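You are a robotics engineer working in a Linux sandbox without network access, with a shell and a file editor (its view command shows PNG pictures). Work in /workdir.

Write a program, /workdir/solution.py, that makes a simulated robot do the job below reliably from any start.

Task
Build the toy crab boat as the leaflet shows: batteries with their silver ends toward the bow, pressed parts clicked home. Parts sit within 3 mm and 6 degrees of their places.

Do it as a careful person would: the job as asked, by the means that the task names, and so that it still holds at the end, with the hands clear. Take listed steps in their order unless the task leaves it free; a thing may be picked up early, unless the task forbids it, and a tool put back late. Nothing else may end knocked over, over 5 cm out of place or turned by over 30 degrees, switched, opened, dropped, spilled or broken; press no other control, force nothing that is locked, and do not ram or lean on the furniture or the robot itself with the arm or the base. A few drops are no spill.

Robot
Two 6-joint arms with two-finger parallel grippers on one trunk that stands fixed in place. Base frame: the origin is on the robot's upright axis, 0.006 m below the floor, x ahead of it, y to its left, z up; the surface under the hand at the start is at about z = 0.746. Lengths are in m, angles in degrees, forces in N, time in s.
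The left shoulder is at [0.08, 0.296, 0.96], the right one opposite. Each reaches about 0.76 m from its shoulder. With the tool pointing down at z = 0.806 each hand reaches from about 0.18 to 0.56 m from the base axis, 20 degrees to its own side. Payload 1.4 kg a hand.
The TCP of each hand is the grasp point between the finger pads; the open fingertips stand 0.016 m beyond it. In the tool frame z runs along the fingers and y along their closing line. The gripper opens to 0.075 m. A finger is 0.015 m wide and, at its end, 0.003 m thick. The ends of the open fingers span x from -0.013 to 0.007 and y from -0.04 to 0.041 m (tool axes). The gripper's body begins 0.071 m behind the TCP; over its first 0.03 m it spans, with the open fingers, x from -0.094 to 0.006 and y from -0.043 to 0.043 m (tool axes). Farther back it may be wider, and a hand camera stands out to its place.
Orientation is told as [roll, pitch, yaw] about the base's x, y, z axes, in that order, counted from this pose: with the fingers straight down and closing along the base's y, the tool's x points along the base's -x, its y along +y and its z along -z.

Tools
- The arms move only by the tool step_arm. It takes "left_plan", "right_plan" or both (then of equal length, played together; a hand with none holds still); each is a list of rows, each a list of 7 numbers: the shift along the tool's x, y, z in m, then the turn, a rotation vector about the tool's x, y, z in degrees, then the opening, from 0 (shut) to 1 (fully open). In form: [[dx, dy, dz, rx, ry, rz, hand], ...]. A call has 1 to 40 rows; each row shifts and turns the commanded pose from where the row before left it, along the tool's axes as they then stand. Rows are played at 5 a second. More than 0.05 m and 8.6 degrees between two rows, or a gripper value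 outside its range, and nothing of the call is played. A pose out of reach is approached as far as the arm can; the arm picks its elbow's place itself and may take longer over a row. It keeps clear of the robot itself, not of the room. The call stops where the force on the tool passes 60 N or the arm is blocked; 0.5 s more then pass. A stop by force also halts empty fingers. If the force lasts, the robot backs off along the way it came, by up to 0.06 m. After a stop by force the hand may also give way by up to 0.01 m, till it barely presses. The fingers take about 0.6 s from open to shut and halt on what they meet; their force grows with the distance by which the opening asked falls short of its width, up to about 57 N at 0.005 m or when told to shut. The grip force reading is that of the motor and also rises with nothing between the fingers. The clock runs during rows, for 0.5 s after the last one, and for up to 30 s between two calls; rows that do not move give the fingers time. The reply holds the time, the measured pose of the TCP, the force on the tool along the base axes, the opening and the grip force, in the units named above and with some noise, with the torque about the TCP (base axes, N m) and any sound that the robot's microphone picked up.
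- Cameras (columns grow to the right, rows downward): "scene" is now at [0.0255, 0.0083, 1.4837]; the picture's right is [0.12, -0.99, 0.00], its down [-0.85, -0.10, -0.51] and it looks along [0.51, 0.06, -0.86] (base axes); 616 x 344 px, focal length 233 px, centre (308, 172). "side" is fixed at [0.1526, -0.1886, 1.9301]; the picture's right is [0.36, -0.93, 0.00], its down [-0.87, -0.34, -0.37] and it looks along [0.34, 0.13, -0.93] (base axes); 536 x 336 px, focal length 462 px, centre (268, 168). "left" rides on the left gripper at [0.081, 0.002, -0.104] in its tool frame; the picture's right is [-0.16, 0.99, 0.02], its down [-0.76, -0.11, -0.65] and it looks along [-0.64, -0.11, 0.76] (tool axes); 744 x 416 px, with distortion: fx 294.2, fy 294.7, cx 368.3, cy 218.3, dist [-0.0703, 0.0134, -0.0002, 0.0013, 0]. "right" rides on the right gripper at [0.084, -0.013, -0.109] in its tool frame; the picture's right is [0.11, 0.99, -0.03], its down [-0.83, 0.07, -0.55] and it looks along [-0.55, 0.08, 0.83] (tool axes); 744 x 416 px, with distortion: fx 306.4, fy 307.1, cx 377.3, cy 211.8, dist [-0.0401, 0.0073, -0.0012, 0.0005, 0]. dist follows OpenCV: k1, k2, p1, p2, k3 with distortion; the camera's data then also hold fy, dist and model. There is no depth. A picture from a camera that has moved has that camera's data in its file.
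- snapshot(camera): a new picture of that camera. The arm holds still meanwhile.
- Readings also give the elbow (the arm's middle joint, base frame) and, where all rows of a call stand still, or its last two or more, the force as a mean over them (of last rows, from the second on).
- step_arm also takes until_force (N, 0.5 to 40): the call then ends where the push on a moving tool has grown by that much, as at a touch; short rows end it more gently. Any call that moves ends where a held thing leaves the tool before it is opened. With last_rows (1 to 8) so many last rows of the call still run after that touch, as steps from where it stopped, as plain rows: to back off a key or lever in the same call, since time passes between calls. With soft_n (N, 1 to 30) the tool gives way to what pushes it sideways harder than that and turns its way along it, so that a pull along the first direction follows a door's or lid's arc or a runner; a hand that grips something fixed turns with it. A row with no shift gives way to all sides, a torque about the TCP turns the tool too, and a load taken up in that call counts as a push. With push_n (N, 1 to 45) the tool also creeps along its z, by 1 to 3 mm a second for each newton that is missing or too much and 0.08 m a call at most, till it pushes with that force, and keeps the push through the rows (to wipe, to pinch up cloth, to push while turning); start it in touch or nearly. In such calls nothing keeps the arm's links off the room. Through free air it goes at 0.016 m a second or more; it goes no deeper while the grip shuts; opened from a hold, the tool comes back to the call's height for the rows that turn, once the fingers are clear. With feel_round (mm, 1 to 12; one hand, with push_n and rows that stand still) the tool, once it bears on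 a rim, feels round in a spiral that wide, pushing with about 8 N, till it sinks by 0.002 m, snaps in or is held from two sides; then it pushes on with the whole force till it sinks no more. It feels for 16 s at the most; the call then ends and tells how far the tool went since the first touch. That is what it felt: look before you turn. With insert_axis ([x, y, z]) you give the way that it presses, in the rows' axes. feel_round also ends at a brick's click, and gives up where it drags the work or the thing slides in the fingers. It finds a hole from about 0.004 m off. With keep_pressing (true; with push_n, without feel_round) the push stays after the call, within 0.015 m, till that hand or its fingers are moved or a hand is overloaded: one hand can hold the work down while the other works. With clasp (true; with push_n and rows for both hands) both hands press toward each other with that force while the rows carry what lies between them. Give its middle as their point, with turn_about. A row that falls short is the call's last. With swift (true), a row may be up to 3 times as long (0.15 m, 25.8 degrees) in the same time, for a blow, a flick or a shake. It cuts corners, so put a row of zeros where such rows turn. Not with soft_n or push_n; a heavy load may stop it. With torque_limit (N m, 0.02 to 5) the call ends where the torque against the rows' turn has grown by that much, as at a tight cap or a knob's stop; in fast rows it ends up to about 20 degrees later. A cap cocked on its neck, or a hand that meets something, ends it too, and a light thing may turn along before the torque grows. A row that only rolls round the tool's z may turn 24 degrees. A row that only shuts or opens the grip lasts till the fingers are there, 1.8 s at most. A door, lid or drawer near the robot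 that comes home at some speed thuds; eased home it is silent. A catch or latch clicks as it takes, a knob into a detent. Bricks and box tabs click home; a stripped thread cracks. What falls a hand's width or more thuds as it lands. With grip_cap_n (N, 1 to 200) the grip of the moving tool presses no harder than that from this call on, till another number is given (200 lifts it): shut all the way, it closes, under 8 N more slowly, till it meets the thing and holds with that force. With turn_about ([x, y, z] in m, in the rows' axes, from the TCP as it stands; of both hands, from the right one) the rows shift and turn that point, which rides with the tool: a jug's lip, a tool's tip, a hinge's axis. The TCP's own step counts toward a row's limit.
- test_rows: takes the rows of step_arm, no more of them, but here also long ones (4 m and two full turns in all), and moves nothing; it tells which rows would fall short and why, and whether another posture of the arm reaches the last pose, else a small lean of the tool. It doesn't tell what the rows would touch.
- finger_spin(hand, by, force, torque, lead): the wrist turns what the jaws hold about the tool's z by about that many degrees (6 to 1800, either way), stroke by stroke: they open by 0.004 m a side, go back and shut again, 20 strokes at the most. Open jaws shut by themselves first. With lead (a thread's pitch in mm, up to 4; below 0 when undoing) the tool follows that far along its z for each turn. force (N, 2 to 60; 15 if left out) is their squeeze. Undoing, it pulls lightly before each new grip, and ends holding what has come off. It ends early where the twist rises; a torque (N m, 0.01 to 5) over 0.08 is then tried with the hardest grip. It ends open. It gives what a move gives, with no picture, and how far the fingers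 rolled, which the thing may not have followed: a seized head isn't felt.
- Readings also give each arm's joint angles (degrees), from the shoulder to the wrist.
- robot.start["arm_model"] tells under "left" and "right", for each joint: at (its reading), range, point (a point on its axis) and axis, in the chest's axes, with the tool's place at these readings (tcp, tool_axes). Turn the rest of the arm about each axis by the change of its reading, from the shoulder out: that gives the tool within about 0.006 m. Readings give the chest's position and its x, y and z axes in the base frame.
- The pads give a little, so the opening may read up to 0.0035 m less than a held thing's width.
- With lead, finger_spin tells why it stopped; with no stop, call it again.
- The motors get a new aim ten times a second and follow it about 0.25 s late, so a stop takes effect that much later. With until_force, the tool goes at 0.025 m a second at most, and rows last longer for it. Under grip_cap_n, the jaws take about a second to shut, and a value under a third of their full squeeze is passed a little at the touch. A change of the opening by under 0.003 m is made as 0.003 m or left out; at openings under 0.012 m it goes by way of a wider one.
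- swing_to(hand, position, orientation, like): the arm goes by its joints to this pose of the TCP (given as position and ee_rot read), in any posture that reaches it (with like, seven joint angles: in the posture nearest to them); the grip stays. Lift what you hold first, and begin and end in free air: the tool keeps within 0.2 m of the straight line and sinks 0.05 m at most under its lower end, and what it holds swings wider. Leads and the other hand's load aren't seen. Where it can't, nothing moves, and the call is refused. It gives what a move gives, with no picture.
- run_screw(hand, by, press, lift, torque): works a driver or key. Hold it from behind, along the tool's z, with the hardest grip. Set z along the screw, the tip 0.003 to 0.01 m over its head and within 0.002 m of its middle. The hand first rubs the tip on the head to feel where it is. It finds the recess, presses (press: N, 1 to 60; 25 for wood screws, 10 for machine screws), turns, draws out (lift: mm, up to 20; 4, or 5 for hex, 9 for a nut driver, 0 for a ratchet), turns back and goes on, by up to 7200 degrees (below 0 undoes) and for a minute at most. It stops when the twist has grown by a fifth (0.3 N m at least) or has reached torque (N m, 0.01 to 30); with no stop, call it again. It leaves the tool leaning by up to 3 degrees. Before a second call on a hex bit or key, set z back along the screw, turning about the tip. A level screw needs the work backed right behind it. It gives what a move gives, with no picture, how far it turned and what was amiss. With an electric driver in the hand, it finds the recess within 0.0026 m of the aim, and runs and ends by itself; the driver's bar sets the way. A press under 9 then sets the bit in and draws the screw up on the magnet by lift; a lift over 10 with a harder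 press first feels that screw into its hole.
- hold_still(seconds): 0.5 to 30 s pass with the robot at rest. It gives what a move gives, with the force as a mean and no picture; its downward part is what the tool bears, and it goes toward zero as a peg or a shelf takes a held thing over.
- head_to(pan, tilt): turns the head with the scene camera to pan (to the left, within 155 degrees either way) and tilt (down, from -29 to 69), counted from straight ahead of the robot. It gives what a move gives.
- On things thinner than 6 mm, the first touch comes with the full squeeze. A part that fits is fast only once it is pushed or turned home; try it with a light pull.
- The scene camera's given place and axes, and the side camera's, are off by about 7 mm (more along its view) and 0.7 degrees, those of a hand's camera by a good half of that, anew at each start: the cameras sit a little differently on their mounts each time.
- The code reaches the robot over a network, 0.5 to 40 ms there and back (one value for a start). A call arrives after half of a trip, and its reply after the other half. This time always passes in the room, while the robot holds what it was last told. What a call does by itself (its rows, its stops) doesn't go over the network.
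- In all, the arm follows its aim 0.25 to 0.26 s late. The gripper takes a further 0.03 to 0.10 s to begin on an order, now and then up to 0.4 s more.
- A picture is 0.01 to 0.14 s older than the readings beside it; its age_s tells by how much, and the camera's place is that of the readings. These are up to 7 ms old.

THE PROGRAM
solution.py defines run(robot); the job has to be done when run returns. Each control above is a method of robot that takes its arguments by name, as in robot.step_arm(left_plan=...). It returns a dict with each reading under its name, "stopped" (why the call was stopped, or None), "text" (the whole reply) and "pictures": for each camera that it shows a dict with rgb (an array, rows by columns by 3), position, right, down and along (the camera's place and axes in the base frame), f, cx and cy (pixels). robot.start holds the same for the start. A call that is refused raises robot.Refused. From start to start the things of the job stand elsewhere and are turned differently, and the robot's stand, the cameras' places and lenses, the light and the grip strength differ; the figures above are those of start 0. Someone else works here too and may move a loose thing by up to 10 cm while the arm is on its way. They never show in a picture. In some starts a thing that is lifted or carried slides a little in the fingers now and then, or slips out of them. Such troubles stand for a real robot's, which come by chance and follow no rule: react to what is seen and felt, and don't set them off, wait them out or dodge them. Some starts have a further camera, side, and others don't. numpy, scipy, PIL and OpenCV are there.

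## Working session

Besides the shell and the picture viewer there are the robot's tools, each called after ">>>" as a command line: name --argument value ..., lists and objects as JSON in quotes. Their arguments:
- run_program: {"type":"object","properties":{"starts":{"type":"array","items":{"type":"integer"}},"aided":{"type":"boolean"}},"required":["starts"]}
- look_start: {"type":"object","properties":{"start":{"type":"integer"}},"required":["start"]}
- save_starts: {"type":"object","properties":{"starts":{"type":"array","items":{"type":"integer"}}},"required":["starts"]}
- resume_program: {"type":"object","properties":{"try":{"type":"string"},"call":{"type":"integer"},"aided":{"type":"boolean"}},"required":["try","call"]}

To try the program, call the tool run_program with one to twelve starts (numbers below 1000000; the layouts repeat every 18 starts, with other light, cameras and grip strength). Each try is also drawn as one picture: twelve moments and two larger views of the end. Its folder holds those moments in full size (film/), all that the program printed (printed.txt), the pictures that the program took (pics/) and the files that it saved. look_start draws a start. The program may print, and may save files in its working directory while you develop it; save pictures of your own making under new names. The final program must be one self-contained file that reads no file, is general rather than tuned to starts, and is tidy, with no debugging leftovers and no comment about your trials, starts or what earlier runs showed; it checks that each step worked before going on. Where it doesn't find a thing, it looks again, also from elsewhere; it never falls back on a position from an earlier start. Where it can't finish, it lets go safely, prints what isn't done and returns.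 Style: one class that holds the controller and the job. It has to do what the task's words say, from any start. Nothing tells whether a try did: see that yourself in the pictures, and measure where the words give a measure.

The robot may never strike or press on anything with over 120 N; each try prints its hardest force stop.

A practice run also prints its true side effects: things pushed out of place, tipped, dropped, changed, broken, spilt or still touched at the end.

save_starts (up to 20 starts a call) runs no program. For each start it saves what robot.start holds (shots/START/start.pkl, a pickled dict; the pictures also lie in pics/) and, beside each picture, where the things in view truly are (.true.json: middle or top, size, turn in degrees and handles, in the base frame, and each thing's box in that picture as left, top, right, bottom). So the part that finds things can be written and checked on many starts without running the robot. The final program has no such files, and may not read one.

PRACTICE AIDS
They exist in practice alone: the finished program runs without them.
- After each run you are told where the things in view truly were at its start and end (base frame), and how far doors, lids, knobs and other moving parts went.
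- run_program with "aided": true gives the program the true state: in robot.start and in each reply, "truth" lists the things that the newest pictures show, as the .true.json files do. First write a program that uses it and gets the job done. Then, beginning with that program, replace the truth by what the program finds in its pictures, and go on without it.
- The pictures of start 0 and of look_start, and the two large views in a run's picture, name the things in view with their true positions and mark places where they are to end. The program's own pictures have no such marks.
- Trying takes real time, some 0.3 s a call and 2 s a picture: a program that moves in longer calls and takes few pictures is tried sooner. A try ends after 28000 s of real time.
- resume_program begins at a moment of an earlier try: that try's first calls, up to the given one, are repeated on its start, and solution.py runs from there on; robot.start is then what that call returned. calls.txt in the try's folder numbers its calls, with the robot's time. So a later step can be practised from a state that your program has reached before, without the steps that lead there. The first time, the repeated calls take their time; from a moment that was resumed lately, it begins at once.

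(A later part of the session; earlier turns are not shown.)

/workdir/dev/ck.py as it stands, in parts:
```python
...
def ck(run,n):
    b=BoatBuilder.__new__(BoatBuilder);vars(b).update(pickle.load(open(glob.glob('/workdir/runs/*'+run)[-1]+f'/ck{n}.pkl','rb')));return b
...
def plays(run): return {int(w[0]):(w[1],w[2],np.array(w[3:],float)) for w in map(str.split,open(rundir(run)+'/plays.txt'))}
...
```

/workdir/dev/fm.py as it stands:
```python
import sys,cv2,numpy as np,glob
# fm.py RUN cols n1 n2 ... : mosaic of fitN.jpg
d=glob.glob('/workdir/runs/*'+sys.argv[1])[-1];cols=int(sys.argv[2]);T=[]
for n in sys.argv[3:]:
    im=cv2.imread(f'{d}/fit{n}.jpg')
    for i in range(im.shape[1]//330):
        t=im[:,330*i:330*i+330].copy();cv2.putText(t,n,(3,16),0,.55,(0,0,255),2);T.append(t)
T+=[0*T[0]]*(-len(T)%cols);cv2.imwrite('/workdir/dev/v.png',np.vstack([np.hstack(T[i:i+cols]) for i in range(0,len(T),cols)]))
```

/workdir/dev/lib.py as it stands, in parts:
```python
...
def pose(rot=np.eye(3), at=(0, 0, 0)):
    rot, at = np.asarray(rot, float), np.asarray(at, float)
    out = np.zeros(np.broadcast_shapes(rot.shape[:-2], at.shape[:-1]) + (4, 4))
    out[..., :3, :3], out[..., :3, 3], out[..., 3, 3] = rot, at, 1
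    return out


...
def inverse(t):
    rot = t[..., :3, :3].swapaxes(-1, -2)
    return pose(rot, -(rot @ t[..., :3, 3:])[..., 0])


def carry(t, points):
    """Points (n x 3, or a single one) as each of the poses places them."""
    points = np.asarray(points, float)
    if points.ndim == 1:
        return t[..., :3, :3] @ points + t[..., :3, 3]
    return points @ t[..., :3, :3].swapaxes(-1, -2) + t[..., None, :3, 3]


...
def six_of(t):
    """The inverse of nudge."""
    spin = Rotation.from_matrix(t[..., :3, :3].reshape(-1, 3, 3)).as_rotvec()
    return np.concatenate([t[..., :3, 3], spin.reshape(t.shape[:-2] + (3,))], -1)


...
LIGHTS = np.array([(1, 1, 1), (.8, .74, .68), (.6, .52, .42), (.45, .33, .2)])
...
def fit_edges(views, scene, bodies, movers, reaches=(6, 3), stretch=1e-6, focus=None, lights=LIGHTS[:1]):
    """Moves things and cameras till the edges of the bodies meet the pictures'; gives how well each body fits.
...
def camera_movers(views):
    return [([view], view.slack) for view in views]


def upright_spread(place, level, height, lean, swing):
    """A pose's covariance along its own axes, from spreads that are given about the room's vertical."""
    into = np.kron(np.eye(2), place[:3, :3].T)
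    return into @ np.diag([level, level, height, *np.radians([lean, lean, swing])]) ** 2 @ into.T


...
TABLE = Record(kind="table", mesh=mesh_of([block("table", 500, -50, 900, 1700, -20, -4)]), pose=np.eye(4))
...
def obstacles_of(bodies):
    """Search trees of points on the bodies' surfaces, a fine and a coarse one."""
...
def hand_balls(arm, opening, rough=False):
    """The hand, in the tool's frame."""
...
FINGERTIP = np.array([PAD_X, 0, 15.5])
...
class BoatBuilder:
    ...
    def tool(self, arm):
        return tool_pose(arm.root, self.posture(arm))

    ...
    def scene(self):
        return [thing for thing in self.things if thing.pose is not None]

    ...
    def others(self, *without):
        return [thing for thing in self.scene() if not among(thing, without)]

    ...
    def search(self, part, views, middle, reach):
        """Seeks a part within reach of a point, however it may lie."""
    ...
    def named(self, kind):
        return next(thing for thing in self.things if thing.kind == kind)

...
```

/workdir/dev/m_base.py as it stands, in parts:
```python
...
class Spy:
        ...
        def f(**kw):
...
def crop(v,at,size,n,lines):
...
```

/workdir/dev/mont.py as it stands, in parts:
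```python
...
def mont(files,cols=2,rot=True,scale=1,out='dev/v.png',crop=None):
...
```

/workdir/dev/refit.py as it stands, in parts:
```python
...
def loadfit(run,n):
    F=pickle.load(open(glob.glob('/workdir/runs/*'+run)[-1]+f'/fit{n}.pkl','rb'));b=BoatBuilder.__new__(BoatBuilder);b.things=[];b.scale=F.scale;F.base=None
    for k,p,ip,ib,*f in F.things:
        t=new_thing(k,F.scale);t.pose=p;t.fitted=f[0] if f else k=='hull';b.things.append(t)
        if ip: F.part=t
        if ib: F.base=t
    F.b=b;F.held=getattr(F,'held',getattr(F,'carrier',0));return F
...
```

View /workdir/dev/v.png

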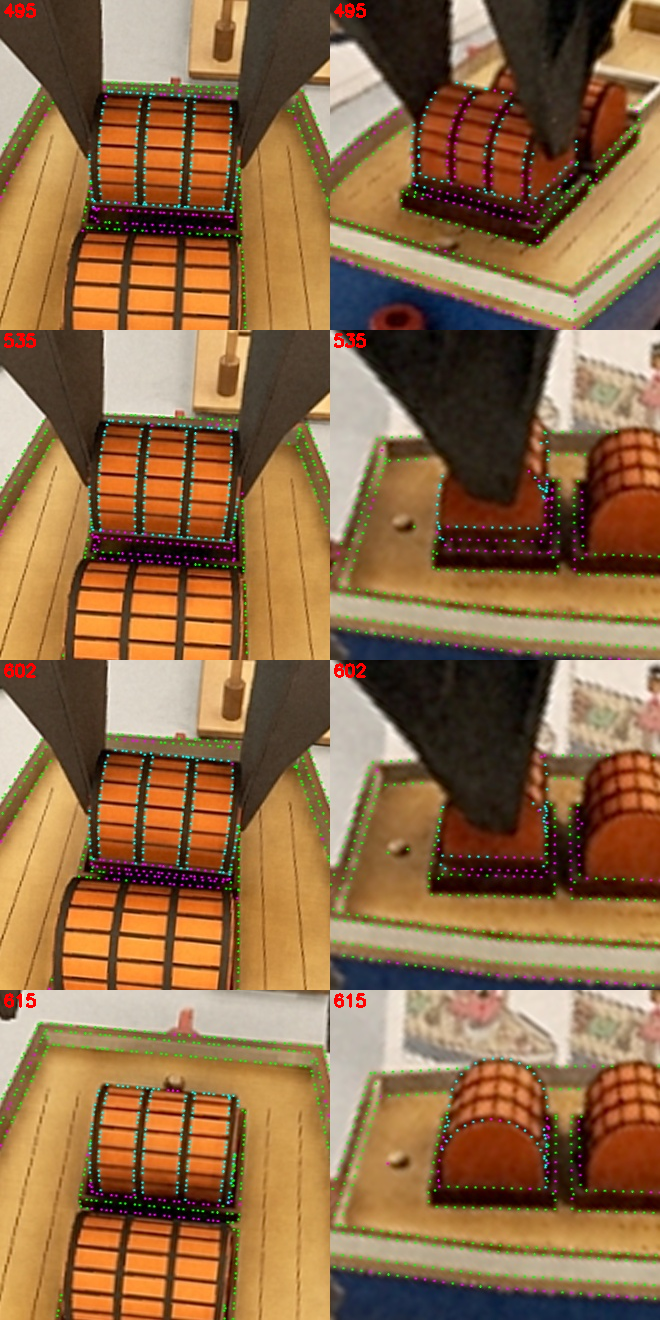

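```bash
cd /workdir; dev/lg 040_start27 826 826 | head -4; python3 dev/fm.py 040_start27 2 826 831; python3 - <<'EOF'
import glob,re,numpy as np,collections
np.set_printoptions(precision=1,suppress=True,linewidth=220)
D=collections.defaultdict(list)
for d in sorted(glob.glob('/workdir/runs/03[0-4]_*')+glob.glob('/workdir/runs/040_*')):
    try: L=open(d+'/log.txt').readlines()
    except: continue
    for l in L:
        w=l.split()
        if len(w)>4 and w[3]=='=====': k=w[4].replace('green','red')
        if len(w)>4 and w[3]=='inserted': D[k].append([w[4]=='True',*map(float,re.search(r'\[(.*)\]',l)[1].split()),float(w[-1])])
for k,v in D.items():
    v=np.array(v);t=v[v[:,0]>0];f=v[v[:,0]==0]
    print(k,len(t),len(f),'r_ok',np.percentile(np.hypot(t[:,1],t[:,2]),[25,50,75,100]),'z_ok',np.sort(t[:,3])[-9:],'fail-entry',np.sort(f[:,3]-f[:,-1])[[0,len(f)//4,len(f)//2,-1]] if len(f) else '')
EOF
```

```text
826 refit [57 71] [228 1016] mv [-0.2 -0.1 0.8] 0.3 c [-0.1 0.2 -0.5] [0.2 0.1 -0.7] [-0.1 0.1 -0.4]
826 refit [56 72] [219 1002] mv [-1.6 -1.5 2.5] 6.6 c [-0.4 -0 -0] [0.3 0.2 -0.2] [-0.4 -0.1 0.2]
826 refit [56 71] [230 998] mv [-1.5 -0.3 -1.2] 3.3 c [-0.2 0.1 -0] [0.3 0.1 -0] [-0.3 -0 0.3]
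826 misfit [0.2 -0.1 1.2 -0.3 -0 -0.1]
ballast 9 6 r_ok [0.9 1.3 2.1 3.7] z_ok [-0.1  0.2  0.3  0.4  0.7  0.7  1.6  2.3  2.8] fail-entry [-1.4 -0.3  0.2  1.5]
motor 12 5 r_ok [1.  1.2 1.4 2.3] z_ok [1.1 1.4 1.9 3.1 3.4 3.9 4.1 4.3 4.4] fail-entry [-1.4 -1.4 -1.2  1.1]
battery 18 1 r_ok [0.6 0.8 1.3 2.4] z_ok [5.  5.2 5.3 5.4 5.7 5.9 6.1 6.3 6.6] fail-entry [-1.5 -1.5 -1.5 -1.5]
rudder 10 11 r_ok [0.8 1.4 2.  3.1] z_ok [-0.5 -0.3  0.2  0.4  0.9  1.   1.3  1.4  2.2] fail-entry [-1.  -0.6 -0.4  0.1]
deck 12 32 r_ok [0.7 1.  1.2 2.4] z_ok [1.6 1.9 2.  2.  2.2 4.  4.5 4.9 6.3] fail-entry [-4.8 -0.9 -0.6  1.8]
creel 16 54 r_ok [0.4 0.6 0.9 1.9] z_ok [-0.1  0.2  0.3  0.7  1.7  2.2  2.7  2.9  3. ] fail-entry [-1.3 -0.8 -0.4  2.5]
drum 7 3 r_ok [0.6 1.2 1.2 1.2] z_ok [-0.3 -0.2  0.4  0.4  0.4  0.5  2.4] fail-entry [0.2 0.2 0.3 1. ]
hatch 8 3 r_ok [0.4 0.7 0.9 1.5] z_ok [-0.3  0.   0.4  0.6  0.7  0.7  0.8  0.9] fail-entry [-1.1 -1.1 -0.7 -0.3]
ring 8 1 r_ok [1.  1.3 1.6 4. ] z_ok [-0.7  1.8  2.3  3.3  3.8  4.   4.6  5.9] fail-entry [-0.6 -0.6 -0.6 -0.6]
mast 12 15 r_ok [0.6 0.9 1.1 1.8] z_ok [0.2 0.2 0.3 0.4 0.8 0.9 1.4 2.  2.5] fail-entry [-1.5 -0.7 -0.5  0.3]
wheelhouse 7 17 r_ok [0.4 0.7 1.4 1.8] z_ok [-0.2  0.1  0.5  0.7  0.7  0.8  2.8] fail-entry [-1.3 -0.6  0.1  1.7]
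roof 5 0 r_ok [0.6 0.9 0.9 1.1] z_ok [1.9 2.3 2.3 2.4 2.7] fail-entry 
red 9 17 r_ok [1.2 1.8 3.  4.1] z_ok [5.  5.1 5.2 5.2 5.6 5.7 6.  6.4 6.6] fail-entry [-1.5 -1.  -0.3 66.2]
stack 3 3 r_ok [1.  1.1 1.2 1.3] z_ok [0.4 0.4 2. ] fail-entry [-0.6 -0.6 -0.4 -0.3]
```

View /workdir/dev/v.png

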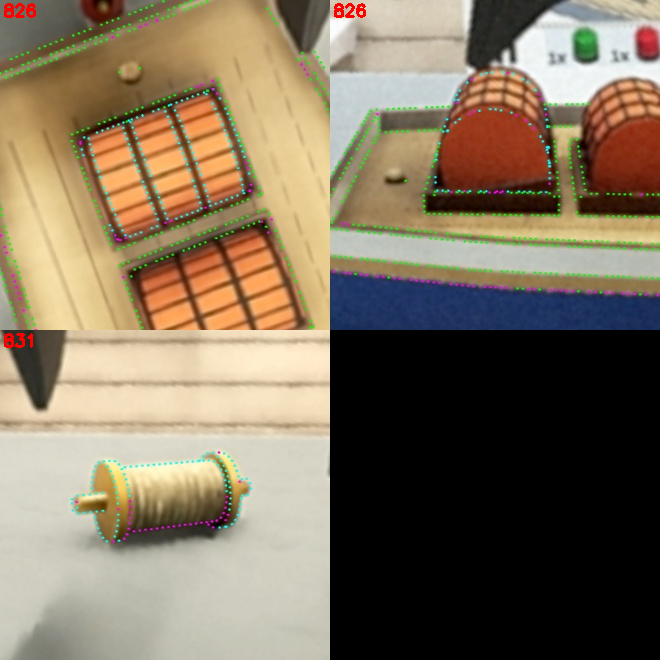

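```bash
cd /workdir; dev/l1 040_start27 136 272 | grep -v search | cut -c1-110; dev/l1 040_start29 615 762 | grep -v search | cut -c1-110; python3 dev/fm.py 040_start27 4 $(ls runs/040_start27/fit*.jpg | sed 's/.*fit//;s/.jpg//' | sort -n | awk '$1>140 && $1<262'); cp dev/v.png /tmp/a.png;  python3 dev/fm.py 040_start29 4 $(ls runs/040_start29/fit*.jpg | sed 's/.*fit//;s/.jpg//' | sort -n | awk '$1>615 && $1<730'); python3 -c "
import cv2,numpy as np;cv2.imwrite('dev/v.png',cv2.resize(np.vstack([cv2.imread('/tmp/a.png'),cv2.imread('dev/v.png')]),None,fx=.8,fy=.8))"
```

```text
136 refit [73 62] [141 343] mv [-0.1 -0.2 -0] 0.6 c [0 -0.2 -0.1] [0.4 0.6 0.2] [-0.1 0 -0.2]
136 misfit [-0.2 0 0.2 -0.2 -0.1 -0.3]
136 ===== ballast True
136 ===== motor
144 locate True [762.2 155.2 -0.8] up[0 -0 1] hd-111
144 pick mast [705.3 184.8 0.2] up[-0 -0 1] hd-162 left c29 w7 op23 tilt 60>60 to[400.1 -197 0]
147 refit [79] [203] mv [-0.1 0.2 0.1] 0.6 c
149 refit [69] [229] mv [-0.2 0.6 -0] 1.7 c
152 refit [66] [236] mv [-0.2 -0.6 0] 0.2 c
154 picked True op 6.4 53.7
157 refit [75] [140] mv [-0.6 0.1 0.2] 0.3 c
171 locate True [762.1 155.2 -0.5] up[0 -0 1] hd-112
171 RAKE motor left c-21 [-45 54] [762.1 155.2 -0.5] up[0 -0 1] hd-112
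175 refit [60] [86] mv [-0.2 -0.5 0.1] 0.3 c
182 settle 5 5.6
188 settle 5 5.1
206 locate True [761.6 154.4 -0.3] up[0 -0 1] hd-112
206 RAKE motor left c-17 [-70 0] [761.6 154.4 -0.3] up[0 -0 1] hd-112
209 refit [52] [98] mv [0.1 -0.1 -0.2] 0.1 c
211 refit [53] [111] mv [0 0.4 -0.1] 0.5 c
217 settle 5 2.9
218 refit [50] [112] mv [0.1 0.1 0.2] 0.5 c
223 settle 5 2.9
240 locate True [745.8 155.5 -0.6] up[0 -0 1] hd-108
240 pick motor [745.8 155.5 -0.6] up[0 -0 1] hd-108 left c15 w31 S op41 tilt 52>52 to[526.8 488.5 0.4]
243 refit [58] [63] mv [-1.1 0.7 0.2] 1.5 c
250 refit [39] [88] mv [0.3 -0.7 -0] 0.8 c
255 settle 5 2.4
257 picked True op 30.2 35.1
260 refit [36] [78] mv [1.5 1.1 -0.1] 2.1 c
272 locate True [526.4 490.3 0.6] up[0 -0 1] hd-63
272 pick motor [526.4 490.3 0.6] up[0 -0 1] hd-63 left c14 w24 op40 tilt 6>5 to[532.1 68.8 27.4]
615 refit [67 64] [191 941] mv [0 0 -0.1] 0.1 c [0 -0.1 -0.1] [-0.1 0.2 0.1] [0 -0.1 0.1]
615 misfit [-0.1 -0 -0.1 0 -0 0]
615 ===== creel True
615 ===== drum
615 RAKE drum left c-20 [-45 54] [763.5 50.2 9.9] up[-0 -0 1] hd-158
620 refit [52] [112] mv [0.5 0.1 -0.1] 0.1 c
622 refit [50] [124] mv [-0 -0.5 0.1] 0.9 c
624 refit [45] [107] mv [0.9 0.8 0.3] 0.7 c
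635 locate True [750.1 59.6 10.2] up[0 -0 1] hd167
635 RAKE drum left c-13 [-12 69] [750.1 59.6 10.2] up[0 -0 1] hd167
638 refit [55] [114] mv [0.1 0.2 0.2] 0.2 c
645 settle 5 3.8
651 settle 5 3.6
669 locate True [751.8 61.3 11] up[0 0 1] hd163
669 RAKE drum left c-12 [0 70] [751.8 61.3 11] up[0 0 1] hd163
672 refit [59] [114] mv [-0.3 0.5 -0.4] 0.2 c
674 refit [50] [125] mv [-0.1 1 -0.4] 0.8 c
680 settle 5 2.2
681 refit [36] [79] mv [-0.5 -1.5 0.1] 0.6 c
686 settle 5 1.6
703 locate True [742.1 76.2 11.8] up[0.3 0 0.9] hd140
703 RAKE drum left c-14 [-61 -35] [742.1 76.2 11.8] up[0.3 0 0.9] hd140
706 refit [58] [106] mv [0.2 1.1 -0.5] 0.4 c
730 locate True [732.3 72.9 10.7] up[0 -0 1] hd-21
730 pick drum [732.3 72.9 10.7] up[0 -0 1] hd-21 left c20 w38 S op48 tilt 55>55 to[348.8 -194.1 10.3]
733 refit [55] [106] mv [1.2 0.6 0.3] 0.6 c
739 refit [38] [141] mv [-0.3 -0.9 -0.3] 0.0 c
744 picked True op 38.1 32.1
748 refit [50] [131] mv [-0.1 -0.4 0.6] 1.1 c
762 locate True [351.5 -194.2 10.6] up[0.1 0 1] hd-60
762 pick drum [351.5 -194.2 10.6] up[0.1 0 1] hd-60 right c11 w17 op33 tilt 16>15 to[436.2 -308.4 85]
```

View /workdir/dev/v.png

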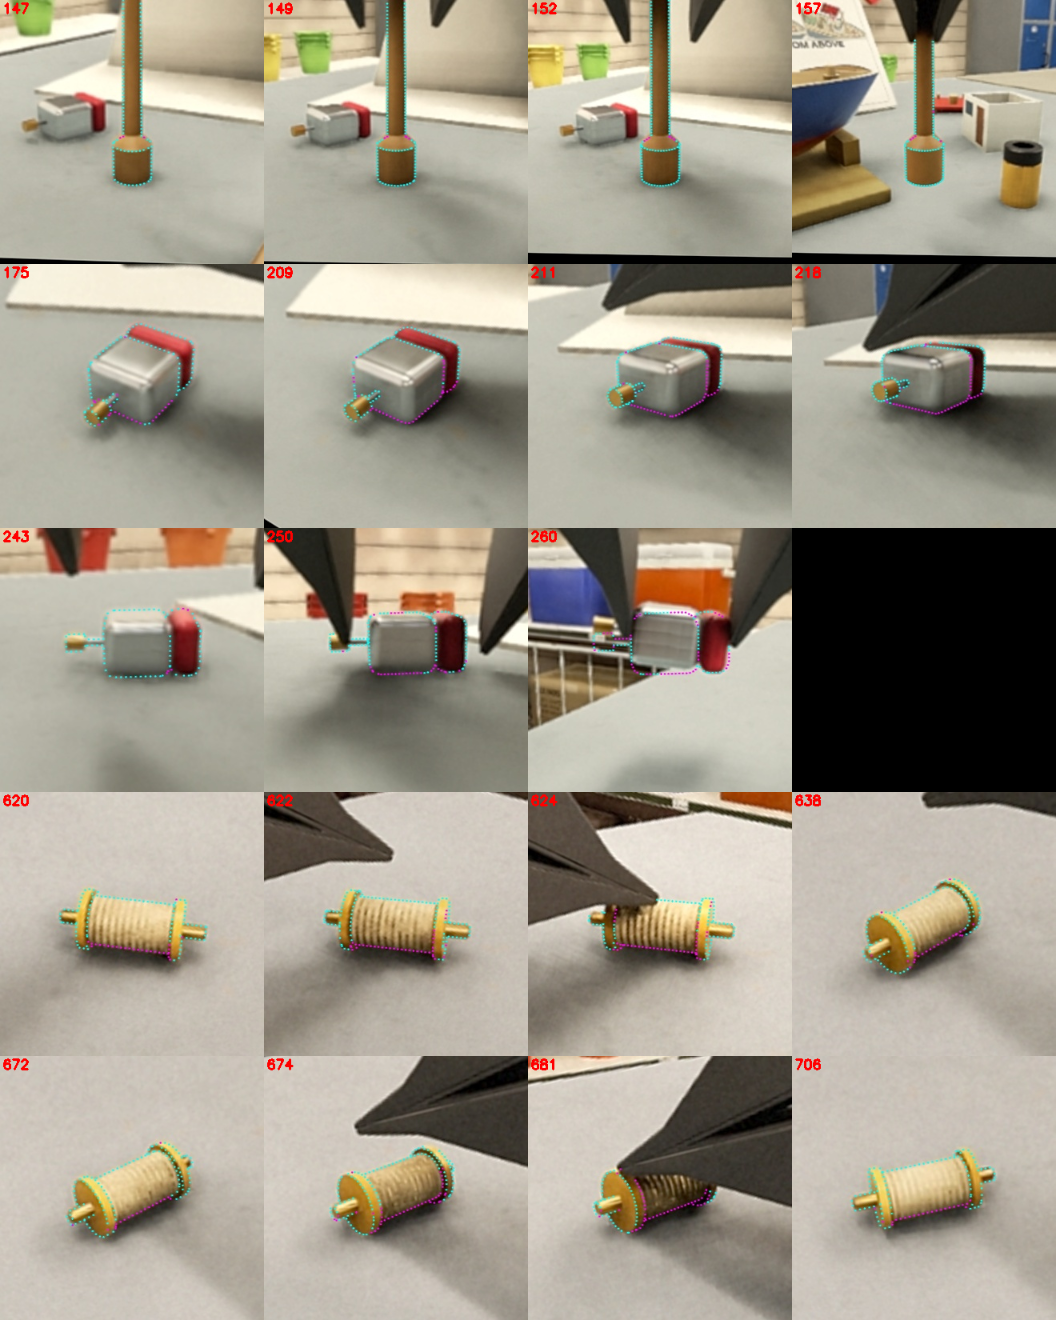

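```bash
cd /workdir/dev; cat ck.py | head -40 | cut -c1-220; cat > t5.py <<'EOF'
from ck import *
for run,n,calls in (('040_start27',171,(182,188,189)),('040_start27',206,(217,223,224)),('040_start29',615,(624,625,626)),('040_start29',635,(645,651,652)),('040_start29',669,(686,687)),('040_start29',703,(711,712,713,714))):
    b=ck(run,n);a=b.arms['left'];p=b.named('motor' if '27' in run else 'drum')
    for l in open(f'/workdir/runs/{run}/plays.txt'):
        w=l.split()
        if int(w[0]) in calls:
            x=np.array(w[3:],float);a.joints,a.aim=x[12:18],x[18:24];T=b.tool(a);B=hand_balls(a,0);c=carry(T,B[:,:3]);h=c[:,2]-B[:,3];k=h.argmin()
            d=obstacles_of([p])[0].query(c)[0]-B[:,3];o=obstacles_of(b.others(p))[0].query(c)[0]-B[:,3]
            print(w[0],w[1][:4],a.joints,'F',x[24:27],'low %.1f'%h[k],B[k],'part %.1f'%d.min(),B[d.argmin()][[0,2]],'oth %.0f'%o.min(),'tip',carry(T,FINGERTIP)-p.pose[:3,3])
EOF
python3 t5.py
```

```text
import os;os.environ.setdefault('OPENBLAS_NUM_THREADS','1')
import sys;sys.path.insert(0,'/workdir/dev')
from lib import *
import pickle,glob,time
np.set_printoptions(precision=1,suppress=True,linewidth=220)
def ck(run,n):
    b=BoatBuilder.__new__(BoatBuilder);vars(b).update(pickle.load(open(glob.glob('/workdir/runs/*'+run)[-1]+f'/ck{n}.pkl','rb')));return b
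def fake(n):
    b=pickle.load(open(glob.glob(f'/workdir/runs/*_start{n}/b.pkl')[0],'rb'))
    b.things=[t if t.kind=='leaflet' else Record(**{**vars(new_thing(t.kind,b.scale,t.pose)),'sure':t.sure}) for t in b.things]
    for h,a in b.arms.items(): a.joints=a.aim=mirrored(h,PARKED);a.asked=a.opening=0
    return b
COL={'wood':(140,190,220),'brown':(50,80,120),'slipway':(40,70,110),'blue':(110,50,20),'oxide':(40,40,140),'black':(20,20,20),'white':(240,240,240),'lead':(90,90,90),'red':(30,30,220),'cell':(40,100,20),'green':(60,130,4
def topmap(b,k=.55,label=''):
    im=np.full((int(900*k),int(1500*k),3),170,np.uint8);px=lambda p:np.round(np.stack([(700-p[...,1])*k,(1000-p[...,0])*k],-1)).astype(np.int32)
    cv2.fillConvexPoly(im,px(b.top),(215,215,215));F=[];names=list(PAINTS)
    for t in b.scene():
        c=carry(t.pose,t.mesh.corners)[t.mesh.faces];F+=[(f[:,2].mean(),f,names[p]) for f,p in zip(c,t.mesh.paints)]
    for _,f,p in sorted(F,key=lambda x:x[0]): cv2.fillConvexPoly(im,px(f),COL.get(p,(150,150,150)))
    for a in b.arms.values():
        for r in(690,750): cv2.circle(im,tuple(map(int,px(a.root[:3,3]))),int(r*k),(255,0,0),1)
    cv2.putText(im,str(label),(5,25),0,.9,(0,0,255),2);return im
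def fake_views(n,b):
    _,V,_=pickle.load(open(glob.glob(f'/workdir/runs/*_start{n}/cal2.pkl')[0],'rb'))
    for a in b.arms.values(): a.odds=paint_odds(a.white)
    for v in V:
        v.white,v.odds=b.arms[v.hand].white,b.arms[v.hand].odds
        for x in [v]+v.robot: x.pose=b.trunk.pose@x.pose
    return V
def rundir(run): return glob.glob('/workdir/runs/*'+run)[-1]
def pictures(run):
    "call number -> picture file"
    d=rundir(run);F=sorted((f for f in glob.glob(d+'/pics/*.png') if '/000_' not in f),key=lambda f:int(os.path.basename(f).split('_')[0]))
    return dict(zip([int(l.split()[0]) for l in open(d+'/calls.txt') if 'snapshot' in l],F))
def picture(f):
    import json;return {**json.load(open(f[:-3]+'json')),'rgb':cv2.imread(f)[...,::-1]}
def plays(run): return {int(w[0]):(w[1],w[2],np.array(w[3:],float)) for w in map(str.split,open(rundir(run)+'/plays.txt'))}
def survey_of(run):
    d=rundir(run);f=d+'/cal2.pkl'
    if not os.path.exists(f):
182 sett [  -5.5   78.3   50.    -2.2  -32.2 -101.4] F [-1.   0.6  1.7] low 16.7 [ 2.6 -1.4 14.5  1.4] part 1.1 [-6.5 14.5] oth 30 tip [ 2.2 16.4 20. ]
188 sett [  -5.1   78.3   49.8   -1.7  -32.6 -101.6] F [ 0.5 -0.5  0.9] low 16.7 [ 2.6 -1.4 14.5  1.4] part 1.2 [-6.5 14.5] oth 30 tip [ 1.5 16.4 20. ]
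189 glid [   0.4   67.5   74.5  -13.2  -37.2 -105.9] F [ 4.6  0.  -2.3] low 9.7 [ 2.6 -1.4 14.5  1.4] part 63.0 [-6.5 14.5] oth 14 tip [-43.8  69.3  12.9]
217 sett [ -6.8  85.9  34.6  -0.9 -31.3 -70.7] F [1.2 0.3 0.8] low 15.4 [  90.    0. -120.   15.] part 3.1 [ 4.3 10.6] oth 4 tip [19.7 -0.3 22.3]
223 sett [ -6.8  85.9  34.6  -0.8 -31.5 -71.4] F [1.  0.5 1.8] low 16.1 [  90.    0. -120.   15.] part 3.1 [ 4.3 10.6] oth 5 tip [19.6 -0.3 22.3]
224 glid [ -7.7  67.   77.4 -24.9 -30.4 -70.8] F [ 5.2 -1.  -1.8] low 8.9 [  90.    0. -120.   15.] part 33.6 [ 2.6 14.5] oth 3 tip [-50.2   0.9  14.7]
625 sett [-19.4  84.8  39.8  -4.9  17.1  94.5] F [-1.2  0.1  1.3] low 20.1 [ 2.6  1.4 14.5  1.4] part 2.3 [-6.5 14.5] oth 19 tip [-3.5  4.8 12.4]
626 sett [-19.3  84.8  39.8  -4.9  17.2  94.4] F [-2.8  1.1  1. ] low 19.8 [ 2.6  1.4 14.5  1.4] part 1.0 [-6.5 14.5] oth 20 tip [-3.1  6.5 12.2]
645 sett [-21.3  79.9  50.8 -13.    0.1 -83.2] F [-4.   1.9  2.5] low 17.4 [ 2.6 -1.4 14.5  1.4] part 1.3 [ 2.6 14.5] oth 20 tip [-4.6  8.4 10. ]
651 sett [-21.3  79.9  50.9 -13.    0.1 -83.2] F [-1.9  0.9  1.8] low 17.1 [ 2.6 -1.4 14.5  1.4] part 1.0 [ 2.6 14.5] oth 19 tip [-4.7  8.7  9.6]
652 glid [-14.6  72.9  68.8 -24.1  -5.6 -86.7] F [ 4.9 -2.1 -3.3] low 9.1 [ 2.6 -1.4 14.5  1.4] part 53.4 [-6.5 14.5] oth 10 tip [-15.8  78.6   1.7]
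686 sett [-23.1  84.9  39.7  -5.8   9.1 -85.1] F [0.6 0.5 0.6] low 20.0 [ 2.6 -1.4 14.5  1.4] part 0.3 [ 2.6 14.5] oth 25 tip [ 1.3  8.3 11.2]
687 glid [-16.3  78.1  56.7 -16.4   3.5 -88.4] F [ 5.7 -2.  -2.5] low 11.2 [ 2.6 -1.4 14.5  1.4] part 47.8 [-15.3   2.7] oth 11 tip [ 1.7 79.7  2.5]
711 sett [-21.4  76.7  56.2 -11.9   1.3 -93.6] F [-2.2  0.9  1.4] low 17.8 [-6.5 -1.4 14.5  1.4] part -1.2 [-6.5 14.5] oth 12 tip [-7.4 -3.1  8.2]
712 sett [-21.4  76.7  56.2 -12.3   1.3 -93.8] F [-2.8  0.7  0.8] low 18.7 [-6.5 -1.4 14.5  1.4] part -0.2 [-6.5 14.5] oth 12 tip [-6.8 -3.2  9.1]
713 sett [-21.4  76.7  56.1 -12.8   1.3 -94.1] F [-0.4  0.7  1.3] low 21.1 [-6.5 -1.4 14.5  1.4] part 1.3 [-6.5 14.5] oth 13 tip [-5.3 -3.4 11.5]
714 glid [-27.9  68.9  75.7 -24.3   6.6 -90.5] F [ 4.1 -1.5 -3.2] low 12.7 [-6.5 -1.4 14.5  1.4] part 50.8 [ 2.6 14.5] oth 8 tip [-67.5 -40.9   3.1]
```

```bash
cd /workdir; cat > dev/pq <<'EOF'
#!/usr/bin/env python3
import numpy as np,sys
np.set_printoptions(precision=1,suppress=True,linewidth=200)
import re
for l in open(f'/workdir/runs/{sys.argv[1]}/plays.txt'):
    w=l.split()
    if int(sys.argv[2])<=int(w[0])<=int(sys.argv[3]):
        x=np.array(w[3:],float);print(re.sub(r'\[ ','[',re.sub(' +',' ',' '.join(map(str,(w[0],w[1][:4],w[2][0],'q',x[12:18],'left',x[18:24]-x[12:18],'F',x[24:27]))))))
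EOF
chmod +x dev/pq; dev/pq 040_start27 173 184; dev/pq 040_start29 639 646
```

```text
173 glid l q [-5.2 72. 51. 5.8 -33.6 -102. ] left [-0.4 1.1 -1. 0.2 -0.5 -0.5] F [-5. 0.3 1.1]
176 glid l q [-5.3 76.4 50.5 0.5 -32.7 -101.5] left [-0.4 1.5 -0.8 -1.6 0.5 0.6] F [-7.1 1.1 1.1]
177 glid l q [-5.3 78.4 49.9 -2.2 -32.8 -101.4] left [-0.4 1.8 -1.3 -0.2 -0.4 0.5] F [-7. 0.4 2.5]
178 sett l q [-5.3 78.4 50. -2.1 -32.2 -101.4] left [-0.6 0.8 -0.3 2.4 0.6 0.4] F [-1.5 0.5 0.8]
179 sett l q [-5.4 78.3 50. -2.1 -32.2 -101.4] left [-0.6 0.8 -0.3 2.7 0.4 0.3] F [-0.8 1.3 1.7]
180 sett l q [-5.4 78.3 50.1 -2.1 -32. -101.4] left [-0.7 0.9 -0.3 2.9 0.7 0.3] F [-2. 0.7 3.1]
181 sett l q [-5.5 78.2 50.1 -2.2 -31.8 -101.4] left [-0.7 0.8 -0.3 3.1 0.6 0.3] F [0.6 0.4 2. ]
182 sett l q [-5.5 78.3 50. -2.2 -32.2 -101.4] left [-0.2 0.7 -0.1 3.3 -0.8 0.3] F [-1. 0.6 1.7]
183 glid l q [-5.1 78.4 49.8 -2. -33.1 -101.4] left [0.3 1.8 -1.1 2. -0.6 -0.1] F [-6.3 0.5 2.5]
184 sett l q [-5.1 78.3 49.9 -1.9 -32.5 -101.5] left [0.2 0.9 -0.4 3.4 0.8 -0. ] F [-2.4 -0.1 2.3]
639 glid l q [-21. 77.5 52.5 -12.2 0.4 -83.5] left [0.3 1.5 -1. -1.2 -0. 0.3] F [-5.7 2. 2. ]
640 glid l q [-21.3 79.9 50.8 -13.3 0.3 -83.2] left [-0.1 1.6 -0.7 -1.3 -0.8 0.5] F [-6.7 2.8 2.7]
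641 sett l q [-21.3 79.9 50.8 -13.1 0.3 -83.2] left [-0.1 0.8 -0.2 2.3 -0.8 0.3] F [-4.1 0.7 2.1]
642 sett l q [-21.3 79.9 50.8 -13.1 0.3 -83.2] left [-0.1 0.8 -0.3 2.7 -0.8 0.4] F [-1.2 0. 1.4]
643 sett l q [-21.3 79.9 50.9 -13.1 0.2 -83.2] left [-0.1 0.8 -0.3 2.9 -1. 0.3] F [-2. 0.5 0.4]
644 sett l q [-21.3 79.9 50.8 -13.1 0.1 -83.2] left [-0.1 0.8 -0.2 3. -1. 0.3] F [-5. 1. 2.6]
645 sett l q [-21.3 79.9 50.8 -13. 0.1 -83.2] left [-0.1 0.8 -0.2 3.1 -1.2 0.3] F [-4. 1.9 2.5]
646 glid l q [-21.4 79.9 50.9 -13.2 0.3 -83.2] left [-0.2 1.6 1.5 -0.5 -0.5 -0. ] F [0.5 -1. 1.9]
```

```bash
cd /workdir; dev/l1 040_start20 359 430 | cut -c1-140; cat > dev/t6.py <<'EOF'
from refit import *
T=[]
for run,n in (('040_start20',385),('040_start20',409),('040_start27',717),('040_start29',356)):
    F=loadfit(run,n);b=F.b;hull=b.named('hull');p0=hull.pose
    r=fit_edges(F.views,b.scene()+[TABLE],[hull],camera_movers(F.views)+[([hull],upright_spread(hull.pose,4,.2,.2,1))],(20,12,6),lights=LIGHTS)
    print(run,n,100*r.scores,r.counts,[(len(l.fit),int(100*l.fit.mean())) for l in r.lines],six_of(inverse(p0)@hull.pose)[:3])
    if n!=409: T+=[crop(v,carry(hull.pose,(0,0,50)),400,520,r.lines)[90:430] for v in F.views][-2:]
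mont(T,2,False,1,'/workdir/dev/v.png')
EOF
cd dev; python3 t6.py
```

```text
359 ===== gather True
359 ===== deck
359 pick deck [361.5 48.5 0] up[0 -0 1] hd-72 left c10 w48 op64 tilt 30>30 to[556.6 69 72.9]
362 refit [57] [669] mv [0.3 0.1 -0.2] 0.2 c
366 picked True op 48.9 33.9
373 refit [65 27] [1098 270] mv [-0.8 0.7 -0.6] 0.4 c [-0.6 0.6 -0.6] [0.5 -0.5 0.4] [0.4 -0.6 0]
383 settle 10 3.8
385 boat [0 0 0]
395 settle 10 2.4
397 refit [64 30] [1099 270] mv [-0.3 0.4 0] 0.3 c [-0.1 0.2 0.1] [0.2 -0.1 -0] [0 -0.5 -0]
407 settle 10 4.9
409 boat [0 0 0]
417 settle 8 1.2
419 inserted False [-1 0 3.1 -0.6 0.6 0.1] entry 7.9
427 settle 7 1.2
040_start20 385 [29.85] [268.26] [(293, 30)] [ 0.36 -0.46 -0.  ]
040_start20 409 [28.29] [270.06] [(293, 28)] [-0.5   0.22  0.01]
040_start27 717 [0.] [0.] [] [ 0.  0. -0.]
040_start29 356 [0.] [0.] [] [ 0.  0. -0.]
```

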